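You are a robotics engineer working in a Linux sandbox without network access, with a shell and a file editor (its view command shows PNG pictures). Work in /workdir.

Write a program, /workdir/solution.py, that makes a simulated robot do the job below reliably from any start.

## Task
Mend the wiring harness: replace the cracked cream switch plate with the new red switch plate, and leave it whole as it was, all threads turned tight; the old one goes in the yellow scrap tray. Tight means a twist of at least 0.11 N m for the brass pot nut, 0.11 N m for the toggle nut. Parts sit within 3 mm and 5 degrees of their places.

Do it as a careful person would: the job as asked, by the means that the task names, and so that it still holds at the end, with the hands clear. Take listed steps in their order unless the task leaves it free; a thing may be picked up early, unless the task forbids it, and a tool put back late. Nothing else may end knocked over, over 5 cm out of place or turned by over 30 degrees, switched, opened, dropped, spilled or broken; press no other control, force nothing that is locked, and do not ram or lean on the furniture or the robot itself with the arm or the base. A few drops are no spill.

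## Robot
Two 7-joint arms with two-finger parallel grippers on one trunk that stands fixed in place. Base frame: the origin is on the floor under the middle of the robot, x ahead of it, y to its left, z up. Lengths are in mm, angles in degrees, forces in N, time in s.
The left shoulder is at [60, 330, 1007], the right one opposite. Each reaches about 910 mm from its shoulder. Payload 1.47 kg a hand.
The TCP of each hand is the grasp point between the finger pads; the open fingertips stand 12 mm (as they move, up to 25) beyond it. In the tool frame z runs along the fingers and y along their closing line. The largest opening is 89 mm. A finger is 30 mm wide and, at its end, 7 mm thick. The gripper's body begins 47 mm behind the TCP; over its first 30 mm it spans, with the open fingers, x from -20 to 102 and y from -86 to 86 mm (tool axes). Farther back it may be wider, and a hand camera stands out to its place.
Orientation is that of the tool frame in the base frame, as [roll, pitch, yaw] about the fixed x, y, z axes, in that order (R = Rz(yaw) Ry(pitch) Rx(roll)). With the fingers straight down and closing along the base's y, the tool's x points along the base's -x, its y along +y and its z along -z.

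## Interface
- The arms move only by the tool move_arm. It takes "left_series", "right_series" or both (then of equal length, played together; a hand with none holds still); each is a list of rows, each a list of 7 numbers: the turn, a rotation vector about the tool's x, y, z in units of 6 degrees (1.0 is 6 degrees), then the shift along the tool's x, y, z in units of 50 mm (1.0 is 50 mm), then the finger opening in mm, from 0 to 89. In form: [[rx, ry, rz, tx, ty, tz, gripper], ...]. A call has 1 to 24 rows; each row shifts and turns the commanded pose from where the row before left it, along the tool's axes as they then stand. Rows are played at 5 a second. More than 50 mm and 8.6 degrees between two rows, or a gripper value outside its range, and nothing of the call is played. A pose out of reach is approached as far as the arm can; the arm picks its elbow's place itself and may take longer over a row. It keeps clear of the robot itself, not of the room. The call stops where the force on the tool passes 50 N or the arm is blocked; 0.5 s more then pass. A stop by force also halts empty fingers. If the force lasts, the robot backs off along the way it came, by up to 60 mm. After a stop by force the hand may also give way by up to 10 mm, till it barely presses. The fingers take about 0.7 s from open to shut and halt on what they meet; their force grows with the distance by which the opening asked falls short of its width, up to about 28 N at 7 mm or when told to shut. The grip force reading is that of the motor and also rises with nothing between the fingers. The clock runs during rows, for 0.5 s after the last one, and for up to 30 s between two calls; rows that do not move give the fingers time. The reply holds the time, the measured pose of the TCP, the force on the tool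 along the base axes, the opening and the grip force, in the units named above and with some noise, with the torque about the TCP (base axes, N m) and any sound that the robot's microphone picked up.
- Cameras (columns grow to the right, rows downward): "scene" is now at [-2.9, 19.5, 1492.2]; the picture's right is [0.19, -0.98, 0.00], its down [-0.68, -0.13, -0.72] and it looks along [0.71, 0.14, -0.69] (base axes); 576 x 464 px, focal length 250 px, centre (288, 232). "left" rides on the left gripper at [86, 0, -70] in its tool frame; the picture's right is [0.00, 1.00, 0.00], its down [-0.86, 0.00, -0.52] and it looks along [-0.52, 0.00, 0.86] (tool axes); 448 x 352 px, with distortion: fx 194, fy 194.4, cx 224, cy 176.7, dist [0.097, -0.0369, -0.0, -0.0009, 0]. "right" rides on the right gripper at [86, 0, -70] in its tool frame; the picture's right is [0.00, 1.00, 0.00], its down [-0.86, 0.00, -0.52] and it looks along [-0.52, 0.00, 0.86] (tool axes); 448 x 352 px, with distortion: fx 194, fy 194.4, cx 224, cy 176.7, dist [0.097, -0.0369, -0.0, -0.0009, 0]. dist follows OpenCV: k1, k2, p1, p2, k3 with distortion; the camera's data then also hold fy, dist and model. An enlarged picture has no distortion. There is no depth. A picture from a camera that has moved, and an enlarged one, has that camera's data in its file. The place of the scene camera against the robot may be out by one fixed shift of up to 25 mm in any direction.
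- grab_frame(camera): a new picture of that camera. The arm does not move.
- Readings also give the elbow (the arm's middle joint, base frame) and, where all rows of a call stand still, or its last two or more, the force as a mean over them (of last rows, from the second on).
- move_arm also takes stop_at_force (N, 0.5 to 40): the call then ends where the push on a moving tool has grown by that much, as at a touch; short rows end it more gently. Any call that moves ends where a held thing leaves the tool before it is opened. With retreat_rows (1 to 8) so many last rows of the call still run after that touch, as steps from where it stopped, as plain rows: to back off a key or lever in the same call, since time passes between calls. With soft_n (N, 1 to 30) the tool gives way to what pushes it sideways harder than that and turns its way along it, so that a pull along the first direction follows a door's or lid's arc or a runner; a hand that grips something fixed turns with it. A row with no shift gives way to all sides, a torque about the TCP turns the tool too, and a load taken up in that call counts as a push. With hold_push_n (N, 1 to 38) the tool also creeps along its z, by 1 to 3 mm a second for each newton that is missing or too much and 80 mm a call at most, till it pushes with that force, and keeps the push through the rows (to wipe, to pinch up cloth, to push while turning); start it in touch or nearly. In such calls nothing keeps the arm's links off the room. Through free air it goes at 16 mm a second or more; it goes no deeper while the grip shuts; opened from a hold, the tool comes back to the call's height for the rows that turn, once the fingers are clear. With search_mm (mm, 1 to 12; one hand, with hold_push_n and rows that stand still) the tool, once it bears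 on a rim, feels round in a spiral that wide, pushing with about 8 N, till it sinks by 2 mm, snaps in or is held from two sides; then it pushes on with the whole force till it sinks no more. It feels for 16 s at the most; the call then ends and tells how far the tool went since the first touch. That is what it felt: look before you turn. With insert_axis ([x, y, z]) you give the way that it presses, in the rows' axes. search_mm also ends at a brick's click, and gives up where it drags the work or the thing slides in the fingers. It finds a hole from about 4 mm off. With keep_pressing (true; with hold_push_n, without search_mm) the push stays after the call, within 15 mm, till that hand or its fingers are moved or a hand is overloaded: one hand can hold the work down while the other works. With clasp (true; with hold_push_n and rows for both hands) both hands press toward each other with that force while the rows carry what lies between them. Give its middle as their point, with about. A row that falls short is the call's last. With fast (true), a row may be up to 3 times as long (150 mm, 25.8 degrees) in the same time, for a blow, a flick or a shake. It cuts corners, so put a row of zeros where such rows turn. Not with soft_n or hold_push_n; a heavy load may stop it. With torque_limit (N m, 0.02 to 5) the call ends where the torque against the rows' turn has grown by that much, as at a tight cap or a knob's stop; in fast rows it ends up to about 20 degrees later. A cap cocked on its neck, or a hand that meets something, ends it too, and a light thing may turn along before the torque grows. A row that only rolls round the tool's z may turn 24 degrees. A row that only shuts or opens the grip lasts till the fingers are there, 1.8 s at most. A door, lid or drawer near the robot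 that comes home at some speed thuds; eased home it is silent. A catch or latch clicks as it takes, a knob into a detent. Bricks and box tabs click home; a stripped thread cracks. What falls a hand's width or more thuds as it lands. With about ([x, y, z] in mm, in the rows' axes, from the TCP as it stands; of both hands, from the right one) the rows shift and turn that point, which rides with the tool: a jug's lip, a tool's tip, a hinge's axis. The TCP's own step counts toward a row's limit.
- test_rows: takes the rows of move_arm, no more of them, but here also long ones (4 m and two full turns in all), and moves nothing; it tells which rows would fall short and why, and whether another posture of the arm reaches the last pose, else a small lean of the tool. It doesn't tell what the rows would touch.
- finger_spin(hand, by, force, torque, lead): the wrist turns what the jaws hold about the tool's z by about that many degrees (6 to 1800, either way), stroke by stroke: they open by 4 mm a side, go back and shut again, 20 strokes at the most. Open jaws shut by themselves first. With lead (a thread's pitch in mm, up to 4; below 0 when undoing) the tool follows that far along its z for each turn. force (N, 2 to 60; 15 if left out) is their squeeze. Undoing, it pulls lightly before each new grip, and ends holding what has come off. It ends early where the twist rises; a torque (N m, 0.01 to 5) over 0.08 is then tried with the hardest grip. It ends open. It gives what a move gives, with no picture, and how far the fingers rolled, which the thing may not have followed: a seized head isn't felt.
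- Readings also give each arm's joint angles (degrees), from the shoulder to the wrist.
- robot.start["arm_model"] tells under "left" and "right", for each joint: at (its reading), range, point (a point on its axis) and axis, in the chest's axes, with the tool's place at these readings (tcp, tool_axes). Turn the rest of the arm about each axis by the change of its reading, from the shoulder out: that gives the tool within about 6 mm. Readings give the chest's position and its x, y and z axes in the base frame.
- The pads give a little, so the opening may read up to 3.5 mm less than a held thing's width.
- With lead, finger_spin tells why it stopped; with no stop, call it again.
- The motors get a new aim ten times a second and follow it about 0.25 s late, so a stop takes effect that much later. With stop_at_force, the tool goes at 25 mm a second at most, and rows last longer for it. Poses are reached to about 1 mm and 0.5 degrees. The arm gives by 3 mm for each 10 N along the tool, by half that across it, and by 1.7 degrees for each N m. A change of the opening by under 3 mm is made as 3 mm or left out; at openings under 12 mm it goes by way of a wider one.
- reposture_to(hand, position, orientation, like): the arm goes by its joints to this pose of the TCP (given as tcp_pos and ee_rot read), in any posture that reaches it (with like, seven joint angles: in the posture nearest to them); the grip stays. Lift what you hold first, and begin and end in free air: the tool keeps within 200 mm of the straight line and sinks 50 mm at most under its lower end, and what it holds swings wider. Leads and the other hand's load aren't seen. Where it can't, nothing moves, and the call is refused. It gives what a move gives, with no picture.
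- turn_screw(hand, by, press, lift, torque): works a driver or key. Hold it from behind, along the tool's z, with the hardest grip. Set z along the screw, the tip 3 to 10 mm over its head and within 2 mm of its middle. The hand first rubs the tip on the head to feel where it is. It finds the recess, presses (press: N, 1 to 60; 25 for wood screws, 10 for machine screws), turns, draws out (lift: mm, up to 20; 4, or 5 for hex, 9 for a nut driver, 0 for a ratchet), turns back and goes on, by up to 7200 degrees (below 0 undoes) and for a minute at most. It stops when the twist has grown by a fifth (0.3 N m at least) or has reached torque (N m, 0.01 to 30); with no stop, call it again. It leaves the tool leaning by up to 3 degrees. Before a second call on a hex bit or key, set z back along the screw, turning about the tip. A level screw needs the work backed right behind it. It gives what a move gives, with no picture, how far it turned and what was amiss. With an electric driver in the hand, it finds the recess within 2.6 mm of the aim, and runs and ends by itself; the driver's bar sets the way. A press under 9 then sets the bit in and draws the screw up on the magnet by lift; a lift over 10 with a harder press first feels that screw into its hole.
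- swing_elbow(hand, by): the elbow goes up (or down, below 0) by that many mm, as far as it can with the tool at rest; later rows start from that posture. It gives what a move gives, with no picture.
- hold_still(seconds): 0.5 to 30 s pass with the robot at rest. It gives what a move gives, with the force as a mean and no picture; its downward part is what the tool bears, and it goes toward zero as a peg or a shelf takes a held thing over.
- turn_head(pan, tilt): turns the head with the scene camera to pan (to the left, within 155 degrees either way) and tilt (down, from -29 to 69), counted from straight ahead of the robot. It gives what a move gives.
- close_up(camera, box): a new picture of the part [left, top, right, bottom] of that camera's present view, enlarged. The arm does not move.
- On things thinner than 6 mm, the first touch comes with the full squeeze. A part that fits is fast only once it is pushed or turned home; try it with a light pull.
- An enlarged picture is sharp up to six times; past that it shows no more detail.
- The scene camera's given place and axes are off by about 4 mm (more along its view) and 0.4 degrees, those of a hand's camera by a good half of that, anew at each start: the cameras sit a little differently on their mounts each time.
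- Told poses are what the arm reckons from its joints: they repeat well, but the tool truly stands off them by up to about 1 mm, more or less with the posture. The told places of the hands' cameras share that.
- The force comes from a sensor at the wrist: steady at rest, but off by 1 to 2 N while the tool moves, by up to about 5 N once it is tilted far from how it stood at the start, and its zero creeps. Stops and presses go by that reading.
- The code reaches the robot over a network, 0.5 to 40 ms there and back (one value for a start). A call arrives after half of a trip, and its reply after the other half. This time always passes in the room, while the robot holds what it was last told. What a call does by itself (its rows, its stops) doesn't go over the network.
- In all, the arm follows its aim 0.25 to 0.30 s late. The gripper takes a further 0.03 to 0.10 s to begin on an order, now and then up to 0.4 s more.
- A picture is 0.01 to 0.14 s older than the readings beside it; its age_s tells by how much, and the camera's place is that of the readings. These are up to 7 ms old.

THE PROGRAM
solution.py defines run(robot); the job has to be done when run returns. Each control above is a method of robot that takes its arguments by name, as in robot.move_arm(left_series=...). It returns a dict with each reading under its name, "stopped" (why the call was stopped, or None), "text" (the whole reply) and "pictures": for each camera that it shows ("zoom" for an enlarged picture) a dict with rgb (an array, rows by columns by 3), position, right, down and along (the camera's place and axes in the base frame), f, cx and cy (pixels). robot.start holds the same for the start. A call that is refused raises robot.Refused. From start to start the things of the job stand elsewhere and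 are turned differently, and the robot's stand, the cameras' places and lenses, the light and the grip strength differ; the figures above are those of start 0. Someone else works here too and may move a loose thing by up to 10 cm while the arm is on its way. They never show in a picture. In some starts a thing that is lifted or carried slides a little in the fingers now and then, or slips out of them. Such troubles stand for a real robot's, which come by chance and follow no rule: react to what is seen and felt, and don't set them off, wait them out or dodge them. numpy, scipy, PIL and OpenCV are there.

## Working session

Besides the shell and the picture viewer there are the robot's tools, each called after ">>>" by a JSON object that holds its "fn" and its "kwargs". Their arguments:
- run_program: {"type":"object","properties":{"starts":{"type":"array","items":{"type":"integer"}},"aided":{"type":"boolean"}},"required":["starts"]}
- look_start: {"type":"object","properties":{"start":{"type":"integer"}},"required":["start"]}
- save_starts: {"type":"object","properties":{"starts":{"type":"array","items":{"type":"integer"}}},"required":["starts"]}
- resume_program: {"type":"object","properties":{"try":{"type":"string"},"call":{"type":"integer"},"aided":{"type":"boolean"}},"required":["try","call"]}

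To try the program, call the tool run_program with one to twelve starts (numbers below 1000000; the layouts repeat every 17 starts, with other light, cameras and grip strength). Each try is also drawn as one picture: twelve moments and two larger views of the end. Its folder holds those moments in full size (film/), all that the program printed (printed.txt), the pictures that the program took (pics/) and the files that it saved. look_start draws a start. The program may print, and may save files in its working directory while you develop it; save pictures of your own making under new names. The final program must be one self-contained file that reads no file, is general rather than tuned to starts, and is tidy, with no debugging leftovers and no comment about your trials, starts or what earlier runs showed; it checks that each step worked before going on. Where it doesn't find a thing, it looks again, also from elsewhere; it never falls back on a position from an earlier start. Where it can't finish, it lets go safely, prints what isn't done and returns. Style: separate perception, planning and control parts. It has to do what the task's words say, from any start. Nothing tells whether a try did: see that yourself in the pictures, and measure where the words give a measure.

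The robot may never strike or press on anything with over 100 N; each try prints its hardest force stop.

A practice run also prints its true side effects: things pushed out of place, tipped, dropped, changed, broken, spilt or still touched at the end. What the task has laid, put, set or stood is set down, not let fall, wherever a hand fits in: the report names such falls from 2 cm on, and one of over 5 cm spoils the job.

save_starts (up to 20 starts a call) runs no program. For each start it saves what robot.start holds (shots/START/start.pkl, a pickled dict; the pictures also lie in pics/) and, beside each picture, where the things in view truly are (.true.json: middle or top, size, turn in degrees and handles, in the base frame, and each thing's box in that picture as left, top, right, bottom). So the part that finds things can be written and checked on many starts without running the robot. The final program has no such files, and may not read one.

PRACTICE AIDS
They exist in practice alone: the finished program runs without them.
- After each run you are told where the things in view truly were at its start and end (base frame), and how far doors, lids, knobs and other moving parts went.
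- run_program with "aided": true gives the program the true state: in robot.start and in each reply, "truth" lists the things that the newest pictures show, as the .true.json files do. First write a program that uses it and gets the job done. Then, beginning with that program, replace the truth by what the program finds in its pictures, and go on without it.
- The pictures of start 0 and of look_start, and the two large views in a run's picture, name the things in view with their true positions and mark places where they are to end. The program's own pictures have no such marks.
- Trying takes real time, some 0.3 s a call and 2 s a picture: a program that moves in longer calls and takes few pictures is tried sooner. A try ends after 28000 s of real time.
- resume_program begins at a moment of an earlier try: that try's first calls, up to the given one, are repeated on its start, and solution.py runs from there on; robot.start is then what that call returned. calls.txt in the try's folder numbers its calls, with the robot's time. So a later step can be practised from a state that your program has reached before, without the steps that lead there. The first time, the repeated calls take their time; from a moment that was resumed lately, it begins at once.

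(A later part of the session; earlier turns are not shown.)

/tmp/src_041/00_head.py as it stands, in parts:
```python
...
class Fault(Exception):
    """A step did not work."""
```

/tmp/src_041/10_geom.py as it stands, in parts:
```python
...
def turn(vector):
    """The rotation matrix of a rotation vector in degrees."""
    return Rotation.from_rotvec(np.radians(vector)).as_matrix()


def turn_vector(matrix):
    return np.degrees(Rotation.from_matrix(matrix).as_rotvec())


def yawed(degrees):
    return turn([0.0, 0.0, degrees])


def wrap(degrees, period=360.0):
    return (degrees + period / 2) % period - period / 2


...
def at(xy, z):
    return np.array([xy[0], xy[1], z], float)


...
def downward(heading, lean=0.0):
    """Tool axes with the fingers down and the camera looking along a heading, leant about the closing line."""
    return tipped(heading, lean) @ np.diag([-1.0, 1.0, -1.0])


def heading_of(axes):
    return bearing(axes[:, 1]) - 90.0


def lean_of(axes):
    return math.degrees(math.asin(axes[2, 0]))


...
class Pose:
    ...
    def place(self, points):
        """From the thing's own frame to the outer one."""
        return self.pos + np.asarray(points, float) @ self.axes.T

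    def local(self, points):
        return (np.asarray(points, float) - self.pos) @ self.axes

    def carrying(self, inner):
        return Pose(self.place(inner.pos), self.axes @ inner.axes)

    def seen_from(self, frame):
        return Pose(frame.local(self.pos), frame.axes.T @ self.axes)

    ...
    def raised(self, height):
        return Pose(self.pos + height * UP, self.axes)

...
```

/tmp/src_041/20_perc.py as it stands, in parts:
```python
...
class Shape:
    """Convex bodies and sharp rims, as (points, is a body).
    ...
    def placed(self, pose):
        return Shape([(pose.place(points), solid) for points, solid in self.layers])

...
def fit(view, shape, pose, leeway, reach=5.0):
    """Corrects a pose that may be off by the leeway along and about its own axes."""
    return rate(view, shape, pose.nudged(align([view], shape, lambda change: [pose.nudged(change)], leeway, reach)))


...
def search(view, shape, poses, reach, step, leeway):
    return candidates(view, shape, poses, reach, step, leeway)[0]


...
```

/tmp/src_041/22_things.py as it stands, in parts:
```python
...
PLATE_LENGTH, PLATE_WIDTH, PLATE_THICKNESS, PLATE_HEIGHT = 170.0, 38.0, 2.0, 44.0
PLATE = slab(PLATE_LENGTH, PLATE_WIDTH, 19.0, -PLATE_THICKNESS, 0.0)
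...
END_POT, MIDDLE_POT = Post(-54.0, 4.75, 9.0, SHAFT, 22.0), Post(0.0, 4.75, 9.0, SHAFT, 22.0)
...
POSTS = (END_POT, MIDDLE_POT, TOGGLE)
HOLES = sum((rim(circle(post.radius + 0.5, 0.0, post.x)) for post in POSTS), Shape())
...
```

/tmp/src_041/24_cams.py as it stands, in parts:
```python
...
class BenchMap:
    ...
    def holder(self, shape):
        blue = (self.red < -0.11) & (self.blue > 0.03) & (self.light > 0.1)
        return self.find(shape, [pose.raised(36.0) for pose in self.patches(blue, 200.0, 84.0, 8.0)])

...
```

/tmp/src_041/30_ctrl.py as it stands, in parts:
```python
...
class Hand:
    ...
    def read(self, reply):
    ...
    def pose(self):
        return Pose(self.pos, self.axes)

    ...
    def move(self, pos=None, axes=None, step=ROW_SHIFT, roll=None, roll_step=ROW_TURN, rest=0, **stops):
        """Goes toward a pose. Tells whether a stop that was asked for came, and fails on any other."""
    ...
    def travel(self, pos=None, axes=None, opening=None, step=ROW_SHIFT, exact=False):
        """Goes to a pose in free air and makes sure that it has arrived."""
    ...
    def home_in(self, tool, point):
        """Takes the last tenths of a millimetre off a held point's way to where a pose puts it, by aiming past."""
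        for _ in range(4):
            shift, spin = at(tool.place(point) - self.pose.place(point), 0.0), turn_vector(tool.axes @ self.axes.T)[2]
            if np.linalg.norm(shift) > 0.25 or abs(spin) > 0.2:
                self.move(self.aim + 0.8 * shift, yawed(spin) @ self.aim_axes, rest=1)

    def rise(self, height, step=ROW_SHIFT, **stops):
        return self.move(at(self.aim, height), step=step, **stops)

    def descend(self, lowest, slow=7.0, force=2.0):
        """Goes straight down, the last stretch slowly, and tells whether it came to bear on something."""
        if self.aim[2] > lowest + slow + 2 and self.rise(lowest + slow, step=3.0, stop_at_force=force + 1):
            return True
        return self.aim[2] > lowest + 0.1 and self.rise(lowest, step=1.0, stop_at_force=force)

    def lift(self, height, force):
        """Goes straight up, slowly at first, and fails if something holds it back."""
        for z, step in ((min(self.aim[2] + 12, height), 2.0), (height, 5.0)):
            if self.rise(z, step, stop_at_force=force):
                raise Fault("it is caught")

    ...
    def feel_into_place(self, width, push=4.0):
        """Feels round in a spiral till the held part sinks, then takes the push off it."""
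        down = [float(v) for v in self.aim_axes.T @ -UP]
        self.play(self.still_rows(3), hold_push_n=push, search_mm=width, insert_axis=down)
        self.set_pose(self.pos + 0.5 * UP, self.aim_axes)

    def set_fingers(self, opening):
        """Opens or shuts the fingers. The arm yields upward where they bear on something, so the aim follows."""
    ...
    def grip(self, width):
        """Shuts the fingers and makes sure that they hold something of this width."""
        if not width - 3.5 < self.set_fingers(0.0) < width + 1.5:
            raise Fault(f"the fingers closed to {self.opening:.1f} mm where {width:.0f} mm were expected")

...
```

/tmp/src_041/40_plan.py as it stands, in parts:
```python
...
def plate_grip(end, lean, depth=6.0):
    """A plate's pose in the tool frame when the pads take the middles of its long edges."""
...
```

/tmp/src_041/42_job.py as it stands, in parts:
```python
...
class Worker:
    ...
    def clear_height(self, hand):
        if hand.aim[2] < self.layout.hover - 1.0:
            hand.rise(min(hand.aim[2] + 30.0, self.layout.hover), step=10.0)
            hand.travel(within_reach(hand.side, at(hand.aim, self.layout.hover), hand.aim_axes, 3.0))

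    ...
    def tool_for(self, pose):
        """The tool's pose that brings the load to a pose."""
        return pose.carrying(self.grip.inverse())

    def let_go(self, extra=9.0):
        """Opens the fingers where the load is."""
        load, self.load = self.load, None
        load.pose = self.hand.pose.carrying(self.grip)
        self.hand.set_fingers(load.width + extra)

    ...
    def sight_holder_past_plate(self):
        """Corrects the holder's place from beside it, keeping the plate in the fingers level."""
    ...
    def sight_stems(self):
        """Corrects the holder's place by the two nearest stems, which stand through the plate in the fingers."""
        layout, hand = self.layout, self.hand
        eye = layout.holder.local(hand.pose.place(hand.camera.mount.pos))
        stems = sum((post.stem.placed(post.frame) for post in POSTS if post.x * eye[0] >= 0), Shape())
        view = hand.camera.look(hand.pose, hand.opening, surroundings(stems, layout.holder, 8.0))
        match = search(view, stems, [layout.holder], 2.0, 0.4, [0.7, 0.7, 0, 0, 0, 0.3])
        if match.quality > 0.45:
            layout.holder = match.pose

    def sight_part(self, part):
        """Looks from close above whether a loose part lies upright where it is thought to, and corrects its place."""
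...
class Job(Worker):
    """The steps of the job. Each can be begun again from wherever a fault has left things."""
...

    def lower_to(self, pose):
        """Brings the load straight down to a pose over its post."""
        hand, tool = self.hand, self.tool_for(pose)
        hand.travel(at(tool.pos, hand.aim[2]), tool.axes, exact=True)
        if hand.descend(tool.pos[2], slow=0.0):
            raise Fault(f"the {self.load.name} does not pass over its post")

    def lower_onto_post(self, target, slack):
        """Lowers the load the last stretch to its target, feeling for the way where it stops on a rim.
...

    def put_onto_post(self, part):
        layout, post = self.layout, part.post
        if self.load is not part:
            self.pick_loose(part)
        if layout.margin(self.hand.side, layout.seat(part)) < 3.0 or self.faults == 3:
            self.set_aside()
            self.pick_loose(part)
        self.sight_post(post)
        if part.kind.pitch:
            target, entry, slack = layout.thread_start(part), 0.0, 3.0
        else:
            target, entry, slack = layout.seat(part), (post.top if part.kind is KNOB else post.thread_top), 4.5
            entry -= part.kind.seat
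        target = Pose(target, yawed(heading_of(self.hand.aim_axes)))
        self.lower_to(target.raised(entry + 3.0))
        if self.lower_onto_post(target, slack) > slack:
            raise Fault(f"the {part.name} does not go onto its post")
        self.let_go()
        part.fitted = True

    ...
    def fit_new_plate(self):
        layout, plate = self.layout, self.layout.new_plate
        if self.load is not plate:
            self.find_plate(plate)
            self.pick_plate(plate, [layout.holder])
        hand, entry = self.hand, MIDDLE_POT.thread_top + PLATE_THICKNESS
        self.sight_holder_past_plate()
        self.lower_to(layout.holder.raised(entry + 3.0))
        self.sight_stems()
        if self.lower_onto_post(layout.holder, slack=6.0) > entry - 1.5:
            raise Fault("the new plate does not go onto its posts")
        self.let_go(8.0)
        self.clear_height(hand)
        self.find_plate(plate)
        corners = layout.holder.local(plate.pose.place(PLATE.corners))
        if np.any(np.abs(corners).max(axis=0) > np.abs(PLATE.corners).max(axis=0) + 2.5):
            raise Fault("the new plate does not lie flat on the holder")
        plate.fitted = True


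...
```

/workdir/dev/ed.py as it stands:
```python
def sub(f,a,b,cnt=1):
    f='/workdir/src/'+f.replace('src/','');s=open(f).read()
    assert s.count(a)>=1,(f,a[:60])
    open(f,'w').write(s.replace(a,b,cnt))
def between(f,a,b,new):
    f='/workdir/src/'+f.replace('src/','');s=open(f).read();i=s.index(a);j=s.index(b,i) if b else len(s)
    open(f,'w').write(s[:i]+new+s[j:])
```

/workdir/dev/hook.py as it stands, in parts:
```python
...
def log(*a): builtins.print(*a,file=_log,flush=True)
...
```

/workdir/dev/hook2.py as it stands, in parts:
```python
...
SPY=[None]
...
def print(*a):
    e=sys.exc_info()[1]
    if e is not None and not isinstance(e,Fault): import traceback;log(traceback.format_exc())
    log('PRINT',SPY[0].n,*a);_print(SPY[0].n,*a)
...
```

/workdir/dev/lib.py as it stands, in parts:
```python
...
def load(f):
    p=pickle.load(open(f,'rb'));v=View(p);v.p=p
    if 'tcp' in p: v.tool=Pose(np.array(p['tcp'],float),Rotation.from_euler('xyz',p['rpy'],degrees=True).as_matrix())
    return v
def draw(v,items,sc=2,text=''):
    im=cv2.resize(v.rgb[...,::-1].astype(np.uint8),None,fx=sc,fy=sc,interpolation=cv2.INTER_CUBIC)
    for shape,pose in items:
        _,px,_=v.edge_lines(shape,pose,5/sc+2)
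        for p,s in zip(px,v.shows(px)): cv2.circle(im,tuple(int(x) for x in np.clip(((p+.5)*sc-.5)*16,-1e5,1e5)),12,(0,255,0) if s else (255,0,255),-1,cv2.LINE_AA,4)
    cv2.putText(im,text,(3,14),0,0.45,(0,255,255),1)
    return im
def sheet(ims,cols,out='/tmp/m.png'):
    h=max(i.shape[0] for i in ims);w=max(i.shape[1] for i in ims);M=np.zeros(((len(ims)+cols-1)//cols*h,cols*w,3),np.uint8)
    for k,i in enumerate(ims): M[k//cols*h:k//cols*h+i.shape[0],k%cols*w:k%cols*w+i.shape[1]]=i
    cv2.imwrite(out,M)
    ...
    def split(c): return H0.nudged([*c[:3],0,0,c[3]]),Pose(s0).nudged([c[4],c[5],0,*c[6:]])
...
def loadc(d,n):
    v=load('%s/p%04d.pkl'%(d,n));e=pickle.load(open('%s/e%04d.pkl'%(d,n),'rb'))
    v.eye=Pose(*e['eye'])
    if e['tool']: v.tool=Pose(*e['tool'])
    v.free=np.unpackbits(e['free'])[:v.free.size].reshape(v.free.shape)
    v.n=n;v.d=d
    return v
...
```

```bash
cd /workdir; for d in runs/042_start37 runs/029_start26; do echo == $d; awk '/STEP.*fit/{f=1} /STEP.*put back/{f=0} f' $d/log.txt | cut -c1-210 | tail -45; done
```

```text
== runs/042_start37
     TRUTH swipla[708,17,916]/-94/0
37 l6 {'stop_at_force': 8.0} t610 [707.5, 22.4, 950.0] [179.9, -44.9, -93.3] j7 -93.9 F [0.4, -0.2, -0.3] Tz -0.05 op 38.1 27.8
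     TRUTH swipla[708,17,928]/-94/0
38 l1 {'stop_at_force': 8.0} t611 [707.4, 22.4, 949.7] [179.9, -44.9, -93.3] j7 -93.9 F [0.4, -0.3, -0.3] Tz -0.04 op 38.1 27.8
39 l6 {'stop_at_force': 8.0} t613 [706.9, 22.2, 961.6] [179.9, -44.9, -93.3] j7 -92.9 F [0.5, -0.1, -0.6] Tz -0.04 op 38.1 27.3
     TRUTH swipla[707,17,940]/-94/0
40 l12 {'stop_at_force': 8.0} t616 [707.3, 22.2, 1018.3] [179.9, -44.9, -93.2] j7 -87.5 F [0.6, -0.3, -0.5] Tz -0.06 op 38.1 28.0
     TRUTH swipla[708,17,996]/-94/0
41 l6  t618 [546.9, 35.7, 1017.7] [-179.9, -45.0, -90.1] j7 -98.2 F [0.3, -0.5, -0.2] Tz -0.03 op 38.1 27.6
     TRUTH swipla[549,30,998]/-90/0
42 pic left
  SEE look held_pose [-10.45   0.59  19.81] yaw -179.6 [  0.04 -44.9   -0.28] q0.93
  SEE sight_holder_past_plate search [586.39  -9.68 944.  ] yaw 90.1 [0. 0. 0.] q0.78
43 l3  t620 [586.5, -3.2, 1017.8] [179.9, -45.0, -89.6] j7 -92.4 F [0.3, 0.1, 0.1] Tz -0.03 op 38.1 28.2
     TRUTH swipla[589,-9,997]/-90/0
44 l reposture_to  t621 [586.5, -3.2, 1016.7] [179.9, -45.0, -89.6] j7 -92.5 F [0.3, 0.0, -0.2] Tz -0.03 op 38.1 27.8
     TRUTH swipla[589,-9,996]/-90/0
45 l13 {'stop_at_force': 3.0} t624 [586.7, -3.3, 980.2] [179.9, -45.0, -89.6] j7 -96.3 F [0.5, -0.1, 0.1] Tz -0.04 op 38.1 28.0
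     TRUTH swipla[589,-9,960]/-90/0
46 pic left
  SEE sight_stems search [587.33 -10.95 944.  ] yaw 90.0 [0. 0. 0.] q0.79
47 l2  t625 [587.6, -4.1, 980.4] [179.9, -45.0, -89.6] j7 -96.1 F [0.4, -0.2, 0.0] Tz -0.04 op 38.1 27.4
     TRUTH swipla[590,-9,960]/-90/0
48 l2  t626 [587.7, -3.9, 980.3] [179.9, -45.0, -89.6] j7 -96.2 F [0.5, -0.2, 0.0] Tz -0.05 op 38.1 27.6
49 l2  t627 [587.7, -3.9, 980.3] [179.9, -45.0, -89.6] j7 -96.2 F [0.5, -0.2, -0.1] Tz -0.05 op 38.1 27.4
50 l2  t628 [588.9, -5.2, 980.2] [179.9, -45.0, -89.6] j7 -96.0 F [0.4, -0.1, -0.2] Tz -0.04 op 38.1 28.2
     TRUTH swipla[591,-10,960]/-90/0
51 l17 {'stop_at_force': 2.0} t630 [588.5, -4.5, 975.9] [179.9, -45.0, -89.6] j7 -96.5 F [0.4, 0.1, 0.8] Tz -0.04 op 38.1 27.7
     >> stopped in row 7 (left hand): touch
     TRUTH swipla[591,-10,955]/-90/0
52 l3 {'hold_push_n': 4.0, 'search_mm': 2.0} t634 [587.0, -4.6, 964.2] [-179.8, -44.7, -89.8] j7 -97.7 F [1.1, -0.4, 0.8] Tz -0.08 op 38.1 27.9
     >> the left tool went since the first touch: [-1.7, -0.1, -11.9]
     >> stopped in row 3 (left hand): it sank and bears again, or is held from two sides
     TRUTH swipla[589,-10,943]/-90/0
53 l reposture_to  t635 [586.9, -4.6, 964.6] [-179.8, -44.8, -89.8] j7 -97.8 F [0.5, 0.0, 0.0] Tz -0.05 op 38.1 27.9
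     TRUTH swipla[589,-10,944]/-90/0
54 l1  t636 [587.1, -4.6, 965.2] [179.6, -44.8, -89.8] j7 -97.4 F [0.4, -0.2, 0.4] Tz -0.04 op 46.4 0.0
     TRUTH swipla[589,-10,943]/-90/0
55 l3  t637 [587.0, -4.2, 994.6] [179.7, -44.8, -89.8] j7 -94.4 F [0.3, 0.0, 0.1] Tz -0.02 op 46.4 0.1
56 l2  t638 [586.8, -4.5, 1007.2] [179.7, -44.8, -89.8] j7 -93.2 F [0.5, -0.2, -0.2] Tz -0.05 op 46.4 0.1
57 l7  t640 [586.7, -11.3, 1017.1] [-179.9, 0.0, -89.8] j7 -54.6 F [1.1, 0.1, 0.1] Tz 0.01 op 88.4 0.0
58 pic left
  SEE sight_plate find_oblong [588.72  -9.62 945.18] yaw 90.2 [-0.46 -0.03  0.  ] q0.93
STEP 58 withdraw
PRINT 58 Done.
== runs/029_start26
346 r reposture_to  t556 [726.6, -12.6, 958.6] [179.7, -45.2, 86.1] j7 -88.9 F [-0.8, -1.4, -0.5] Tz 0.0 op 47.6 0.1
347 r5 {'stop_at_force': 3.0} t558 [726.5, -12.7, 946.2] [179.8, -45.2, 86.0] j7 -90.0 F [-0.7, -1.4, -0.3] Tz 0.02 op 47.6 0.1
348 r9 {'stop_at_force': 2.0} t560 [726.7, -12.8, 937.4] [179.8, -45.2, 86.0] j7 -90.7 F [-0.8, -1.2, -0.2] Tz 0.0 op 47.6 0.0
349 r1  t562 [726.7, -12.8, 937.5] [179.8, -45.2, 86.0] j7 -90.7 F [-0.8, -1.1, -0.3] Tz 0.0 op 37.8 27.7
     TRUTH swipla[727,-8,916]/-94/0
350 r6 {'stop_at_force': 8.0} t563 [726.1, -12.6, 949.4] [179.8, -45.2, 86.1] j7 -89.6 F [-0.9, -1.6, -0.5] Tz -0.01 op 37.8 27.8
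     TRUTH swipla[727,-8,928]/-94/0
351 r1 {'stop_at_force': 8.0} t564 [726.1, -12.6, 949.0] [179.8, -45.2, 86.0] j7 -89.7 F [-0.9, -1.6, -0.5] Tz -0.01 op 37.8 27.7
352 r6 {'stop_at_force': 8.0} t566 [726.5, -12.7, 961.7] [179.7, -45.2, 86.1] j7 -88.6 F [-0.9, -1.2, -0.4] Tz 0.0 op 37.8 28.0
     TRUTH swipla[727,-8,940]/-94/0
353 r12 {'stop_at_force': 8.0} t569 [726.1, -12.8, 1016.7] [179.8, -45.2, 86.1] j7 -83.2 F [-0.8, -1.3, -0.6] Tz 0.0 op 37.8 27.6
     TRUTH swipla[727,-8,996]/-94/0
354 r5  t570 [598.3, -54.0, 1016.8] [-179.9, -45.4, 90.0] j7 -98.1 F [-0.6, -1.5, -0.4] Tz 0.01 op 37.8 28.3
     TRUTH swipla[598,-49,996]/-90/0
355 pic right
  SEE look held_pose [-15.22   0.55  22.63] yaw -0.1 [-61.61   0.69 169.04] q0.95
  SEE sight_holder_past_plate search [640.86  -8.75 943.74] yaw 89.8 [ 0.  0. -0.] q0.86
356 r3  t572 [640.1, -11.2, 1016.5] [179.2, -40.2, 90.3] j7 -87.3 F [-0.6, -1.2, -0.5] Tz 0.0 op 37.8 27.9
     TRUTH swipla[640,-8,995]/-90/5
357 r reposture_to  t573 [640.2, -11.5, 1017.2] [179.1, -40.3, 90.3] j7 -87.3 F [-0.4, -1.4, -0.3] Tz 0.03 op 37.8 27.2
358 r11 {'stop_at_force': 3.0} t576 [640.6, -11.7, 984.5] [179.1, -40.3, 90.3] j7 -90.2 F [-0.4, -1.3, -0.2] Tz 0.02 op 37.8 27.5
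     TRUTH swipla[641,-9,963]/-90/5
359 pic right
  SEE sight_stems search [640.74  -8.78 943.74] yaw 89.9 [ 0.  0. -0.] q0.81
360 r2  t577 [639.5, -11.7, 984.3] [179.8, -39.7, 89.8] j7 -89.3 F [-0.7, -1.1, -0.5] Tz 0.0 op 37.8 27.4
     TRUTH swipla[640,-9,963]/-90/5
361 r2  t578 [639.7, -12.0, 984.6] [179.2, -40.3, 90.3] j7 -90.2 F [-0.8, -1.5, -0.3] Tz 0.0 op 37.8 27.8
362 r2  t579 [640.6, -11.7, 984.5] [179.8, -39.7, 89.8] j7 -89.2 F [-0.9, -1.6, 0.0] Tz -0.02 op 37.8 27.6
     TRUTH swipla[641,-9,963]/-90/5
363 r17 {'stop_at_force': 2.0} t581 [640.5, -11.8, 978.4] [179.9, -39.8, 89.8] j7 -89.8 F [-1.4, -1.1, 0.2] Tz 0.04 op 37.8 28.0
     >> stopped in row 10 (right hand): touch
     TRUTH swipla[641,-9,957]/-90/5
364 r3 {'hold_push_n': 4.0, 'search_mm': 2.0} t586 [640.3, -13.1, 965.1] [179.4, -40.3, 90.1] j7 -91.8 F [-0.8, -1.4, 1.0] Tz -0.01 op 37.8 27.6
     >> the right tool went since the first touch: [-0.4, -1.1, -12.7]
     >> stopped in row 3 (right hand): it sank and bears again, or is held from two sides
     TRUTH swipla[640,-10,943]/-90/0
365 r reposture_to  t586 [640.2, -13.0, 965.5] [179.4, -40.0, 90.0] j7 -91.4 F [-0.7, -1.4, 0.7] Tz -0.01 op 37.8 27.9
     TRUTH swipla[640,-10,944]/-90/1
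366 r1  t587 [640.3, -13.0, 965.5] [179.5, -39.9, 90.5] j7 -91.6 F [-0.7, -1.3, 0.1] Tz 0.0 op 46.4 0.1
     TRUTH swipla[640,-10,943]/-90/0
367 r3  t588 [641.1, -13.9, 995.9] [179.4, -39.9, 90.5] j7 -89.0 F [-0.6, -1.0, -0.3] Tz 0.01 op 46.4 0.1
368 r2  t589 [640.6, -13.4, 1006.5] [179.5, -39.9, 90.5] j7 -88.0 F [-0.6, -1.2, -0.4] Tz 0.0 op 46.4 0.2
369 r7  t591 [641.0, -10.2, 1017.0] [179.8, 0.0, 89.5] j7 -60.3 F [-0.1, -0.6, 0.2] Tz 0.01 op 88.9 0.1
370 pic right
  SEE find_plate find_oblong [640.68  -8.46 943.07] yaw 90.0 [-0.24  0.03 -0.  ] q0.96
```

```bash
cd /workdir; cat > /tmp/stems.py <<'EOF'
exec(open('/workdir/dev/lib.py').read())
import ast
out=[]
for d in sorted(glob.glob('/workdir/runs/*')):
    if not os.path.exists(d+'/log.txt'): continue
    L=open(d+'/log.txt').read().split('\n')
    for i,ln in enumerate(L):
        if 'SEE sight_stems' not in ln: continue
        n=int(L[i-1].split()[0])
        m=re.match(r'  SEE (\w+) (\w+) \[([^\]]*)\] yaw (\S+) \[([^\]]*)\] q(\S+)',ln)
        Hs=Pose(np.array(m[3].split(),float),yawed(float(m[4])))
        for j in range(i,0,-1):
            if 'SEE sight_holder_past' in L[j]: break
        m=re.match(r'  SEE (\w+) (\w+) \[([^\]]*)\] yaw (\S+) \[([^\]]*)\] q(\S+)',L[j])
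        H0=Pose(np.array(m[3].split(),float),yawed(float(m[4])))
        n0=int(L[j-2].split()[0])
        seat=None;sp=False
        for k in range(i,min(i+40,len(L))):
            if 'search_mm' in L[k]: sp=True
            mm=re.match(r'\d+ [lr]\S* .*t\d+ (\[[^\]]*\]) (\[[^\]]*\]) .* op (\S+)',L[k])
            if mm:
                if float(mm[3])>42: break
                seat=Pose(np.array(ast.literal_eval(mm[1])),Rotation.from_euler('xyz',ast.literal_eval(mm[2]),degrees=True).as_matrix())
        # pick
        npick=None
        for k in range(j,0,-1):
            if 'SEE pick_plate' in L[k]:
                m=re.match(r'  SEE (\w+) (\w+) \[([^\]]*)\] yaw (\S+) \[([^\]]*)\] q(\S+)',L[k]);Pp=np.array(m[3].split(),float);break
        out.append(dict(d=d,n=n,n0=n0,Hs=(Hs.pos,Hs.axes),H0=(H0.pos,H0.axes),seat=(seat.pos,seat.axes),sp=sp))
        v=loadc(d,n);v0=loadc(d,n0)
        T=[t for t in v.p['truth'] or [] if 'new' in t['name'] or 'red' in t['name']]
        print(d[-12:],n,v.p['camera'],'lean %.1f'%lean_of(v.tool.axes),'tool',v.tool.pos,'seat-tool',seat.pos-v.tool.pos,'Hs-H0',Hs.pos-H0.pos,sp,[(t['centre'],t.get('yaw'),t.get('tilt')) for t in T])
pickle.dump(out,open('/tmp/stems.pkl','wb'))
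EOF
python3 /tmp/stems.py
```

```text
/025_start18 339 right lean 0.3 tool [437.74 -10.09 975.33] seat-tool [  0.86  -0.11 -10.13] Hs-H0 [-0.27 -0.32  0.  ] False [([438.0, -11.0, 958.0], -90.0, 0)]
/025_start19 343 right lean 0.0 tool [ 538.88 -111.36  974.82] seat-tool [ 1.02  1.26 -8.62] Hs-H0 [-0.54 -0.67  0.  ] True [([540.0, -111.0, 956.0], -90.0, 0)]
/025_start21 343 right lean 0.1 tool [492.87 -60.49 974.38] seat-tool [-2.37  0.39 -9.88] Hs-H0 [-0.32 -0.02  0.  ] True [([492.0, -60.0, 957.0], -90.0, 0)]
/025_start22 344 right lean -0.1 tool [ 539.89 -110.58  975.76] seat-tool [  0.21   0.58 -10.46] Hs-H0 [ 0.05 -0.37  0.  ] True [([540.0, -110.0, 957.0], -90.0, 0)]
/025_start24 338 right lean -0.2 tool [ 487.57 -108.17  974.88] seat-tool [  0.83  -0.53 -10.38] Hs-H0 [ 0.11 -0.22  0.  ] True [([488.0, -110.0, 957.0], -90.0, 0)]
s/025_start9 357 right lean 42.5 tool [641.4  -16.57 982.83] seat-tool [ -1.8   -1.03 -17.03] Hs-H0 [-0.03 -0.55  0.  ] True [([641.0, -10.0, 960.0], -90.0, 3)]
/029_start26 359 right lean 40.2 tool [640.72 -11.17 984.88] seat-tool [ -0.52  -1.83 -19.38] Hs-H0 [-0.12 -0.03  0.  ] True [([641.0, -9.0, 963.0], -90.0, 5)]
/029_start28 352 left lean 29.9 tool [590.52 -57.4  978.8 ] seat-tool [ -0.52  -1.   -14.2 ] Hs-H0 [-0.4   1.11  0.  ] True [([590.0, -60.0, 957.0], -90.0, 0)]
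/029_start29 356 left lean 15.3 tool [538.87  -7.9  978.11] seat-tool [  0.73   0.4  -13.51] Hs-H0 [0.24 0.1  0.  ] True [([539.0, -11.0, 958.0], -90.0, 0)]
/029_start30 339 right lean -0.1 tool [ 440.77 -107.17  975.66] seat-tool [ -0.57  -1.13 -11.06] Hs-H0 [ 0.17 -0.13  0.  ] True [([440.0, -108.0, 956.0], -90.0, 0)]
/034_start29 113 right lean 0.0 tool [542.91  -8.8  980.59] seat-tool [ -2.71  -0.7  -13.69] Hs-H0 [-0.16  0.25  0.  ] True [([542.0, -10.0, 957.0], -90.0, 0)]
/042_start37 46 left lean 45.0 tool [587.16  -3.13 980.8 ] seat-tool [ -0.26  -1.47 -16.2 ] Hs-H0 [ 0.94 -1.27  0.  ] True [([589.0, -9.0, 960.0], -90.0, 0)]
```

```bash
cd /workdir; for d in 025_start21 034_start29 025_start19 025_start9 029_start30; do echo == $d; grep -B12 -A1 "SEE sight_stems" runs/$d/log.txt | grep -E "SEE|pic|reposture" | cut -c1-170; done
```

```text
== 025_start21
339 pic right
  SEE look held_pose [-0.7   0.47 16.66] yaw 180.0 [-0.1  -0.    0.02] q0.89
  SEE sight_holder_past_plate search [491.07 -59.63 944.14] yaw 90.0 [0. 0. 0.] q0.77
341 r reposture_to  t538 [492.0, -60.4, 1016.8] [180.0, 0.0, -90.1] j7 123.1 F [-0.2, 0.2, -0.3] Tz 0.0 op 37.9 27.9
343 pic right
  SEE sight_stems search [490.75 -59.65 944.14] yaw 90.0 [0. 0. 0.] q0.72
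== 034_start29
109 pic right
  SEE look held_pose [ 0.68  0.37 23.  ] yaw -179.6 [-0.    0.   -0.39] q0.89
  SEE sight_holder_past_plate search [541.13  -9.72 944.  ] yaw 89.8 [0. 0. 0.] q0.76
111 r reposture_to  t658 [541.7, -9.4, 1016.4] [-179.9, 0.0, -89.5] j7 122.1 F [0.0, -0.6, -0.2] Tz 0.0 op 38.1 24.5
113 pic right
  SEE sight_stems search [540.97  -9.47 944.  ] yaw 89.9 [0. 0. 0.] q0.73
== 025_start19
339 pic right
  SEE look held_pose [-0.38 -0.74 17.56] yaw -180.0 [ 0.    0.   -0.01] q0.84
  SEE sight_holder_past_plate search [ 540.14 -110.55  944.34] yaw 89.9 [ 0.  0. -0.] q0.76
341 r reposture_to  t550 [539.3, -110.8, 1017.8] [-179.8, 0.1, -90.3] j7 115.2 F [0.0, 0.5, 0.4] Tz 0.01 op 38.1 27.9
343 pic right
  SEE sight_stems search [ 539.6  -111.22  944.34] yaw 89.9 [ 0.  0. -0.] q0.71
== 025_start9
353 pic right
  SEE look held_pose [-12.35  -0.59  23.02] yaw 0.2 [-65.41   0.24 167.45] q0.92
  SEE sight_holder_past_plate search [639.86 -10.33 943.84] yaw 90.0 [ 0.  0. -0.] q0.80
355 r reposture_to  t565 [640.5, -16.9, 1017.0] [179.7, -43.0, 90.3] j7 -89.5 F [-0.5, -0.7, 0.3] Tz -0.05 op 38.0 27.0
357 pic right
  SEE sight_stems search [639.83 -10.88 943.84] yaw 90.0 [ 0.  0. -0.] q0.83
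== 029_start30
335 pic right
  SEE look held_pose [ 0.3   0.8  17.65] yaw -179.8 [-0.   -0.1  -0.22] q0.88
  SEE sight_holder_past_plate search [ 439.29 -107.68  944.24] yaw 89.4 [0. 0. 0.] q0.80
337 r reposture_to  t543 [440.2, -107.7, 1017.0] [180.0, 0.0, -90.3] j7 116.8 F [0.5, -0.3, 0.1] Tz 0.0 op 38.0 27.9
339 pic right
  SEE sight_stems search [ 439.46 -107.81  944.24] yaw 89.5 [ 0.  0. -0.] q0.70
```

```bash
cd /workdir; cat > /tmp/stems2.py <<'EOF'
exec(open('/workdir/dev/lib.py').read())
S=pickle.load(open('/tmp/stems.pkl','rb'))
ims=[];R={k:[] for k in 'ABCD'}
for s in S:
    d,n=s['d'],s['n'];v=loadc(d,n);v0=loadc(d,s['n0']);H0=Pose(*s['H0']);Hs=Pose(*s['Hs']);seat=Pose(*s['seat'])
    L=open(d+'/log.txt').read().split('\n')
    ln=[L[i+1] for i,l in enumerate(L) if l.startswith('%d pic'%s['n0'])][0]
    m=re.match(r'  SEE (\w+) (\w+) \[([^\]]*)\] yaw (\S+) \[([^\]]*)\] q(\S+)',ln)
    g=Pose(np.array(m[3].split(),float),downward(0).T@turn(np.array(m[5].split(),float)))
    if abs(wrap(Pose(g.pos,g.axes).yaw-float(m[4])))>1: print('?',g.yaw,m[4])
    P=v.tool.carrying(g)
    eye=H0.local(v.eye.pos)
    stems=sum((post.stem.placed(post.frame) for post in POSTS if post.x * eye[0] >= 0), Shape())
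    true=(seat.place(g.pos)-v.tool.place(g.pos))[:2]
    A=(H0.pos-P.pos)[:2];B=(Hs.pos-P.pos)[:2]
    pf=fit(v,PLATE+HOLES,P,[1,1,1,1,1,0.5],4.0);sf=search(v,stems,[H0],2.5,0.4,[1,1,1,0,0,0.3])
    C=(sf.pose.pos-pf.pose.pos)[:2]
    pg=fit(v,PLATE+HOLES,P,[1,1,0,0,0,0.5],4.0)
    D=(Hs.pos-pg.pose.pos)[:2]
    for k,e in zip('ABCD',(A,B,C,D)): R[k].append(e-true)
    print(d[-12:],'lean %.0f'%lean_of(v.tool.axes),'A',A-true,'B',B-true,'C',C-true,'D',D-true,'dz %.1f %.1f'%(pf.pose.pos[2]-P.pos[2],sf.pose.pos[2]-H0.pos[2]),'q %.2f %.2f'%(pf.quality,sf.quality),'yaw %.2f %.2f'%(wrap(sf.pose.yaw-pf.pose.yaw),wrap(heading_of(seat.axes)-heading_of(v.tool.axes))))
    ims.append(draw(v,[(PLATE+HOLES,pf.pose),(stems,sf.pose)],1,d[-12:]))
for k in R: print(k,np.mean(R[k],axis=0),np.sqrt(np.mean(np.square(R[k]),axis=0)))
sheet(ims,4)
EOF
python3 /tmp/stems2.py
```

```text
/025_start18 lean 0 A [-0.6  -0.01] B [-0.87 -0.33] C [-0.71  0.06] D [-0.96 -0.62] dz -0.5 -1.0 q 0.72 0.61 yaw -0.39 -0.46
/025_start19 lean 0 A [-0.44 -0.71] B [-0.98 -1.38] C [-0.92 -1.54] D [-0.95 -1.81] dz -0.2 -0.5 q 0.73 0.72 yaw 0.18 0.58
/025_start21 lean 0 A [ 0.98 -0.23] B [ 0.66 -0.25] C [ 0.67 -0.55] D [ 0.71 -0.6 ] dz -0.2 -0.4 q 0.68 0.74 yaw 0.03 0.13
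/025_start22 lean -0 A [-0.16  0.07] B [-0.11 -0.3 ] C [ 0.1  -0.64] D [-0.07 -0.97] dz -0.3 -0.6 q 0.71 0.69 yaw -0.36 0.06
/025_start24 lean -0 A [-0.26  0.  ] B [-0.15 -0.22] C [-0.21 -0.83] D [-0.16 -0.78] dz -0.3 -0.4 q 0.68 0.72 yaw -0.29 -0.29
s/025_start9 lean 43 A [0.87 0.6 ] B [0.84 0.05] C [ 0.67 -0.18] D [ 0.75 -0.13] dz 1.4 -0.7 q 0.96 0.83 yaw -0.12 0.08
/029_start26 lean 40 A [-0.13  1.37] B [-0.25  1.34] C [-0.01  0.78] D [0.57 0.55] dz 0.6 -0.1 q 0.95 0.82 yaw 0.16 -0.17
/029_start28 lean 30 A [ 0.38 -0.27] B [-0.02  0.84] C [-0.24  1.3 ] D [-0.02  0.83] dz -1.2 0.1 q 0.81 0.81 yaw -0.03 -0.12
/029_start29 lean 15 A [-0.17  0.26] B [0.07 0.36] C [-0.09  0.11] D [ 0.02 -0.03] dz -0.1 -0.4 q 0.72 0.68 yaw 0.53 -0.50
/029_start30 lean -0 A [-0.11  0.95] B [0.06 0.82] C [0.19 0.44] D [0.27 0.5 ] dz -0.4 -0.2 q 0.69 0.70 yaw -0.19 -0.08
/034_start29 lean 0 A [1.38 0.42] B [1.22 0.67] C [1.24 0.26] D [1.22 0.16] dz -0.0 -0.2 q 0.71 0.73 yaw -0.43 -0.54
/042_start37 lean 45 A [-0.01  1.47] B [0.93 0.2 ] C [1.18 0.2 ] D [1.2 0.3] dz -0.3 -0.6 q 0.87 0.79 yaw -0.46 -0.04
A [0.15 0.33] [0.61 0.72]
B [0.12 0.15] [0.67 0.71]
C [ 0.16 -0.05] [0.67 0.73]
D [ 0.21 -0.22] [0.72 0.76]
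```

```bash
cd /workdir; cat runs/041_start37/printed.txt; sed -n 383,432p runs/041_start37/calls.txt | cut -c1-260
```

```text
fit the new plate: the new plate does not pass over its post
fit the new plate: the new plate does not go onto its posts
fit the new plate: the new plate does not pass over its post
fit the new plate: the new plate does not pass over its post
fit the new plate: the new plate does not pass over its post
fit the new plate: the new plate does not pass over its post
fit the new plate: the new plate does not pass over its post
fit the new plate: the new plate does not pass over its post
fit the new plate: the new plate does not pass over its post
fit the new plate: the new plate does not pass over its post
Not done: fit the new plate; put back a washer; put back a washer; put back a brass pot nut; put back a brass pot nut; put back a toggle nut; put back a knob; put back a knob
383 616.6 s move_arm
384 617.3 s move_arm
385 618.3 s move_arm
386 619.3 s move_arm
387 620.4 s move_arm
388 620.4 s close_up
389 622.4 s move_arm
390 623.2 s reposture_to
391 626.4 s move_arm
392 627.2 s move_arm
393 628.4 s move_arm
394 629.3 s move_arm
395 630.5 s move_arm
396 630.5 s close_up
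397 632.5 s move_arm
398 633.3 s reposture_to
399 636.3 s move_arm
400 637.1 s move_arm
401 638.3 s move_arm
402 639.2 s move_arm
403 640.4 s move_arm
404 640.4 s close_up
405 642.4 s move_arm
406 643.2 s reposture_to
407 646.4 s move_arm
408 647.1 s move_arm
409 648.3 s move_arm
410 649.2 s move_arm
411 650.4 s move_arm
412 650.4 s close_up
413 652.6 s move_arm
414 653.4 s reposture_to
415 656.5 s move_arm
416 657.2 s move_arm
417 658.4 s move_arm
418 659.4 s move_arm
419 660.5 s move_arm
420 660.5 s close_up
421 662.5 s move_arm
422 663.3 s reposture_to
423 666.2 s move_arm
424 667.0 s move_arm
425 668.0 s move_arm
426 669.0 s move_arm
427 670.1 s move_arm
428 670.1 s close_up
429 672.1 s move_arm
430 672.8 s reposture_to
431 675.9 s move_arm
432 676.6 s move_arm
```

```bash
cd /workdir; sed -n 330,385p runs/041_start37/calls.txt | awk '{printf "%s:%s ", $1,$4}'; echo; grep -n -E "STEP|SEE" runs/042_start37/log.txt | cut -c1-150; cat dev/ed.py; cat dev/rec.py | head -40
```

```text
330:close_up 331:move_arm 332:close_up 333:move_arm 334:move_arm 335:move_arm 336:reposture_to 337:close_up 338:move_arm 339:reposture_to 340:move_arm 341:move_arm 342:move_arm 343:move_arm 344:move_arm 345:move_arm 346:move_arm 347:move_arm 348:close_up 349:move_arm 350:reposture_to 351:move_arm 352:move_arm 353:move_arm 354:move_arm 355:move_arm 356:close_up 357:move_arm 358:reposture_to 359:move_arm 360:close_up 361:move_arm 362:move_arm 363:move_arm 364:move_arm 365:move_arm 366:move_arm 367:reposture_to 368:move_arm 369:move_arm 370:move_arm 371:move_arm 372:close_up 373:move_arm 374:reposture_to 375:move_arm 376:move_arm 377:move_arm 378:move_arm 379:move_arm 380:close_up 381:move_arm 382:reposture_to 383:move_arm 384:move_arm 385:move_arm 
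5:STEP 2 find
12:  SEE find search [612.8  -22.19 945.81] yaw 90.4 [0. 0. 0.] q0.76
13:  SEE find search [677.32 181.56 906.51] yaw 5.8 [0. 0. 0.] q0.88
14:  SEE find search [730.72  10.34 917.37] yaw 86.3 [0. 0. 0.] q0.89
17:  SEE view_holder find_oblong [609.67  -8.55 945.84] yaw -89.9 [ 0.  0. -0.] q0.42
19:  SEE view_holder find_oblong [586.   -12.6  940.42] yaw 90.1 [0. 0. 0.] q0.96
23:  SEE view_holder find_oblong [593.96  -9.   940.73] yaw 90.1 [ 0.  0. -0.] q0.96
26:  SEE view_holder find_oblong [585.98 -13.41 940.49] yaw 90.1 [ 0.  0. -0.] q0.96
27:  SEE find search [ 673.39 -202.65  910.32] yaw 0.0 [ 0.  0. -0.] q0.97
31:  SEE find_peg_board find_oblong [ 651.85 -189.12  908.  ] yaw 0.2 [ 0.  0. -0.] q0.97
32:STEP 17 use
37:  SEE view_holder find_oblong [586.35 -10.38 946.7 ] yaw 90.2 [0. 0. 0.] q0.97
40:  SEE view_holder find_oblong [592.29  -9.12 946.08] yaw 90.4 [ 0.  0. -0.] q0.96
43:  SEE view_holder find_oblong [586.21 -10.55 946.52] yaw 90.2 [0. 0. 0.] q0.97
44:STEP 25 fit
48:  SEE sight_plate find_oblong [709.6   18.59 916.56] yaw 87.1 [ 0.72 -0.06 -0.  ] q0.93
52:  SEE pick_plate search [706.71  16.45 917.46] yaw 86.7 [-0.06  0.   -0.  ] q0.94
69:  SEE look held_pose [-10.45   0.59  19.81] yaw -179.6 [  0.04 -44.9   -0.28] q0.93
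70:  SEE sight_holder_past_plate search [586.39  -9.68 944.  ] yaw 90.1 [0. 0. 0.] q0.78
78:  SEE sight_stems search [587.33 -10.95 944.  ] yaw 90.0 [0. 0. 0.] q0.79
100:  SEE sight_plate find_oblong [588.72  -9.62 945.18] yaw 90.2 [-0.46 -0.03  0.  ] q0.93
101:STEP 58 withdraw
def sub(f,a,b,cnt=1):
    f='/workdir/src/'+f.replace('src/','');s=open(f).read()
    assert s.count(a)>=1,(f,a[:60])
    open(f,'w').write(s.replace(a,b,cnt))
def between(f,a,b,new):
    f='/workdir/src/'+f.replace('src/','');s=open(f).read();i=s.index(a);j=s.index(b,i) if b else len(s)
    open(f,'w').write(s[:i]+new+s[j:])

# ---- dev: recover parts that lie badly ----
def rec(job,part):
    if job.faults>=5: print('LOST',part.name);return
    job.pick_loose(part);job.set_aside();print('OK',part.name)
def steps(job):
    L=job.layout;job.felt_height=944.0
    for k,p in OFF.items(): L.parts[k].fitted=False;L.parts[k].pose=Pose(np.array([*p,900.]));L.parts[k].tumbled=k in REC
    return [("find",job.get_bearings,())]+[("rec",rec,(job,L.parts[k])) for k in REC]
Job.steps=steps
_sf=Job.sweep_for
Job.sweep_for=lambda job,part:itertools.islice(_sf(job,part),8)
```

```bash
cd /workdir; python3 - <<'EOF'
exec(open('dev/ed.py').read())
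between('42_job.py','    def lower_to(self, pose):','    def put_onto_post(self, part):','''    def lower_onto_post(self, target, entry, slack):
        """Lowers the load past the stems to where it enters, and on to its target. On a rim it feels for the way."""
        hand, tool = self.hand, self.tool_for(target)
        hand.travel(at(tool.pos, hand.aim[2]), tool.axes, exact=True)
        if not hand.descend(tool.pos[2] + entry + 3.0, slow=0.0):
            if isinstance(self.load, Plate):
                tool = self.tool_for(self.sight_stems())
            hand.home_in(tool, self.grip.pos)
            hand.descend(tool.pos[2] - 2.5, slow=30.0)
        for width in (2.0, 3.0, 4.0):
            if hand.pos[2] > tool.pos[2] + slack:
                hand.feel_into_place(width)
        if hand.pos[2] > tool.pos[2] + slack:
            raise Fault(f"the {self.load.name} does not go down its post")

''')
sub('42_job.py','''        target = Pose(target, yawed(heading_of(self.hand.aim_axes)))
        self.lower_to(target.raised(entry + 3.0))
        if self.lower_onto_post(target, slack) > slack:
            raise Fault(f"the {part.name} does not go onto its post")
''','''        self.lower_onto_post(Pose(target, yawed(heading_of(self.hand.aim_axes))), entry, slack)
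''')
sub('42_job.py','''        hand, entry = self.hand, MIDDLE_POT.thread_top + PLATE_THICKNESS
        self.sight_holder_past_plate()
        self.lower_to(layout.holder.raised(entry + 3.0))
        self.sight_stems()
        if self.lower_onto_post(layout.holder, slack=6.0) > entry - 1.5:
            raise Fault("the new plate does not go onto its posts")
        self.let_go(8.0)
        self.clear_height(hand)
''','''        self.sight_holder_past_plate()
        self.lower_onto_post(layout.holder, entry=MIDDLE_POT.thread_top + PLATE_THICKNESS, slack=6.0)
        self.let_go(8.0)
        self.clear_height(self.hand)
''')
sub('42_job.py','''        """Corrects the holder's place by the two nearest stems, which stand through the plate in the fingers."""''',
'''        """The holder's pose by the two nearest stems, which stand through the plate in the fingers."""''')
sub('42_job.py','''        if match.quality > 0.45:
            layout.holder = match.pose

    def sight_part''','''        return match.pose if match.quality > 0.45 else layout.holder

    def sight_part''')
between('30_ctrl.py','        for _ in range(4):\n            shift, spin','    def rise(self','''        for slack in np.linspace(0.25, 0.6, 8):
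            shift, spin = at(tool.place(point) - self.pose.place(point), 0.0), turn_vector(tool.axes @ self.axes.T)[2]
            if np.linalg.norm(shift) < slack and abs(spin) < 0.8 * slack:
                break
            self.move(self.aim + 0.8 * shift, yawed(spin) @ self.aim_axes, rest=1)

''')
EOF
cat > dev/offs.py <<'EOF'

# ---- dev: the plate is in the fingers; try fits with errors ----
def trial(job,dx,dy,dyaw,see):
    L=job.layout;h=job.hand
    job.sight_holder_past_plate()
    H=L.holder;t=Pose(H.pos+[dx,dy,0],yawed(dyaw)@H.axes)
    job.sight_stems=(lambda:Job.sight_stems(job)) if see else (lambda:t)
    n0=SPY[0].n
    try: job.lower_onto_post(t,11.0,6.0);r='ok'
    except Fault as e: r=str(e)
    print('TRIAL',dx,dy,dyaw,see,r,'z %.1f'%(h.pos[2]-job.tool_for(H).pos[2]),'from',n0)
    h.set_fingers(0.0);h.lift(h.aim[2]+30,15.0);job.clear_height(h)
def steps(job):
    L=job.layout;job.felt_height=944.0;h=job.hand=job.hands[SIDE]
    for k,p in enumerate(L.parts): p.fitted=False;p.pose=Pose(np.array([600.+50*(k%3),-400-50*(k//3),900]))
    L.old_plate.fitted=False;L.old_plate.pose=Pose(np.array([2000.,0,900]))
    h.camera.mount=Pose(*map(np.array,MOUNT));h.camera.calibrated=True;h.aim_opening=0.0
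    L.holder=Pose(np.array(HOLDER,float),yawed(90.1))
    g=max((plate_grip(e,LEAN) for e in (0,180)),key=lambda g:h.pose.carrying(g).axes[1,0])
    job.load=L.new_plate;job.grip=job.first_grip=g
    return [("t",trial,(job,*a)) for a in TRIALS]
Job.steps=steps;Job.TRIES=1;Job.withdraw=lambda job:None
EOF
python3 - <<'EOF'
exec(open('/workdir/dev/lib.py').read())
v=loadc('/workdir/runs/042_start37',42);m=v.eye.seen_from(v.tool)
open('/tmp/x37.py','w').write("SIDE='left';LEAN=45.0;HOLDER=[589,-10,944];MOUNT=%r\nTRIALS=[(0,0,0,1),(0,0,0,0),(2,0,0,0),(-2,0,0,0),(0,2,0,0),(0,-2,0,0),(0,0,1,0),(0,0,-1,0),(3,0,0,0),(-3,0,0,0),(0,3,0,0),(0,-3,0,0)]\n"%([m.pos.tolist(),m.axes.tolist()],))
EOF
dev/build.sh dev/offs.py /tmp/x37.py; cat /tmp/x37.py
```

```text
SIDE='left';LEAN=45.0;HOLDER=[589,-10,944];MOUNT=[[82.61227304988064, -2.577983135694276, -68.48698975551903], [[0.00019738577015825673, -0.859178210868635, -0.5120525406085435], [1.000006969043095, -0.0004517237974176159, 0.0012739886217428113], [-0.0015172531403193149, -0.5118485807505966, 0.859122651850409]]]
TRIALS=[(0,0,0,1),(0,0,0,0),(2,0,0,0),(-2,0,0,0),(0,2,0,0),(0,-2,0,0),(0,0,1,0),(0,0,-1,0),(3,0,0,0),(-3,0,0,0),(0,3,0,0),(0,-3,0,0)]
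```

>>> {"fn": "resume_program", "kwargs": {"try": "041_start37", "call": 346, "aided": true}}

```text
start 37: the program ran to its end; ended at 922 s after 192 calls; force stops 0; side effects: sp new is still touched; picture: runs/043_start37/film.png
truly, at the start (base frame, mm): new red switch plate middle [708.0, 18.0, 916.0], turned -94.0 degrees; black dress washer middle [590.0, -10.0, 946.0], turned -90.0 degrees; black dress washer middle [590.0, -64.0, 946.0], turned -90.0 degrees; dome knob middle [590.0, -10.0, 964.0], turned -90.0 degrees; dome knob middle [590.0, -64.0, 964.0], turned -90.0 degrees; toggle nut middle [590.0, 46.0, 947.0], turned -90.0 degrees; cracked cream switch plate middle [590.0, -10.0, 943.0], turned -90.0 degrees; scrap top [664.0, 187.0, 904.0], turned -84.0 degrees; harness holder middle [590.0, -10.0, 935.0], turned -90.0 degrees; peg board middle [652.0, -188.0, 910.0], turned -90.0 degrees
truly, at the end (base frame, mm): new red switch plate middle [588.0, -10.0, 983.0], turned -90.0 degrees; black dress washer middle [598.0, -430.0, 902.0], turned -91.0 degrees; black dress washer middle [704.0, -381.0, 902.0], turned -90.0 degrees; dome knob middle [649.0, -327.0, 909.0], turned -90.0 degrees; brass pot nut middle [598.0, -375.0, 902.0], turned -67.0 degrees; dome knob middle [598.0, -327.0, 909.0], turned -90.0 degrees; toggle nut middle [650.0, -378.0, 903.0], turned -67.0 degrees; cracked cream switch plate middle [664.0, 190.0, 905.0], turned 6.0 degrees; scrap top [664.0, 188.0, 904.0], turned -84.0 degrees; harness holder middle [588.0, -10.0, 935.0], turned -90.0 degrees; plate rest middle [734.0, 16.0, 907.0], turned -94.0 degrees; peg board middle [652.0, -188.0, 910.0], turned -90.0 degrees; yellow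 scrap tray middle [664.0, 188.0, 912.0], turned -84.0 degrees; dull control plate middle [840.0, 80.0, 901.0], turned -95.0 degrees; water beaker middle [900.0, -120.0, 960.0], turned -90.0 degrees; old bridge plate middle [840.0, -300.0, 906.0], turned -78.0 degrees
truly, parts that move: buffing wheel turns from 0 (shut) to 360 (open) degrees: 0 at the start, 0 to 0 on the way, 0 at the end
16 TRIAL 0 0 0 1 ok z -3.8 from 4
38 TRIAL 0 0 0 0 ok z 0.8 from 23
52 TRIAL 2 0 0 0 ok z -0.3 from 45
64 TRIAL -2 0 0 0 ok z -3.7 from 59
78 TRIAL 0 2 0 0 ok z -0.1 from 71
97 TRIAL 0 -2 0 0 ok z -3.7 from 85
109 TRIAL 0 0 1 0 ok z 0.9 from 104
125 TRIAL 0 0 -1 0 ok z -3.4 from 116
141 TRIAL 3 0 0 0 ok z -4.1 from 132
155 TRIAL -3 0 0 0 ok z -1.0 from 148
169 TRIAL 0 3 0 0 ok z -0.7 from 162
187 TRIAL 0 -3 0 0 ok z -1.8 from 176
192 Done.
clock 921.5
```

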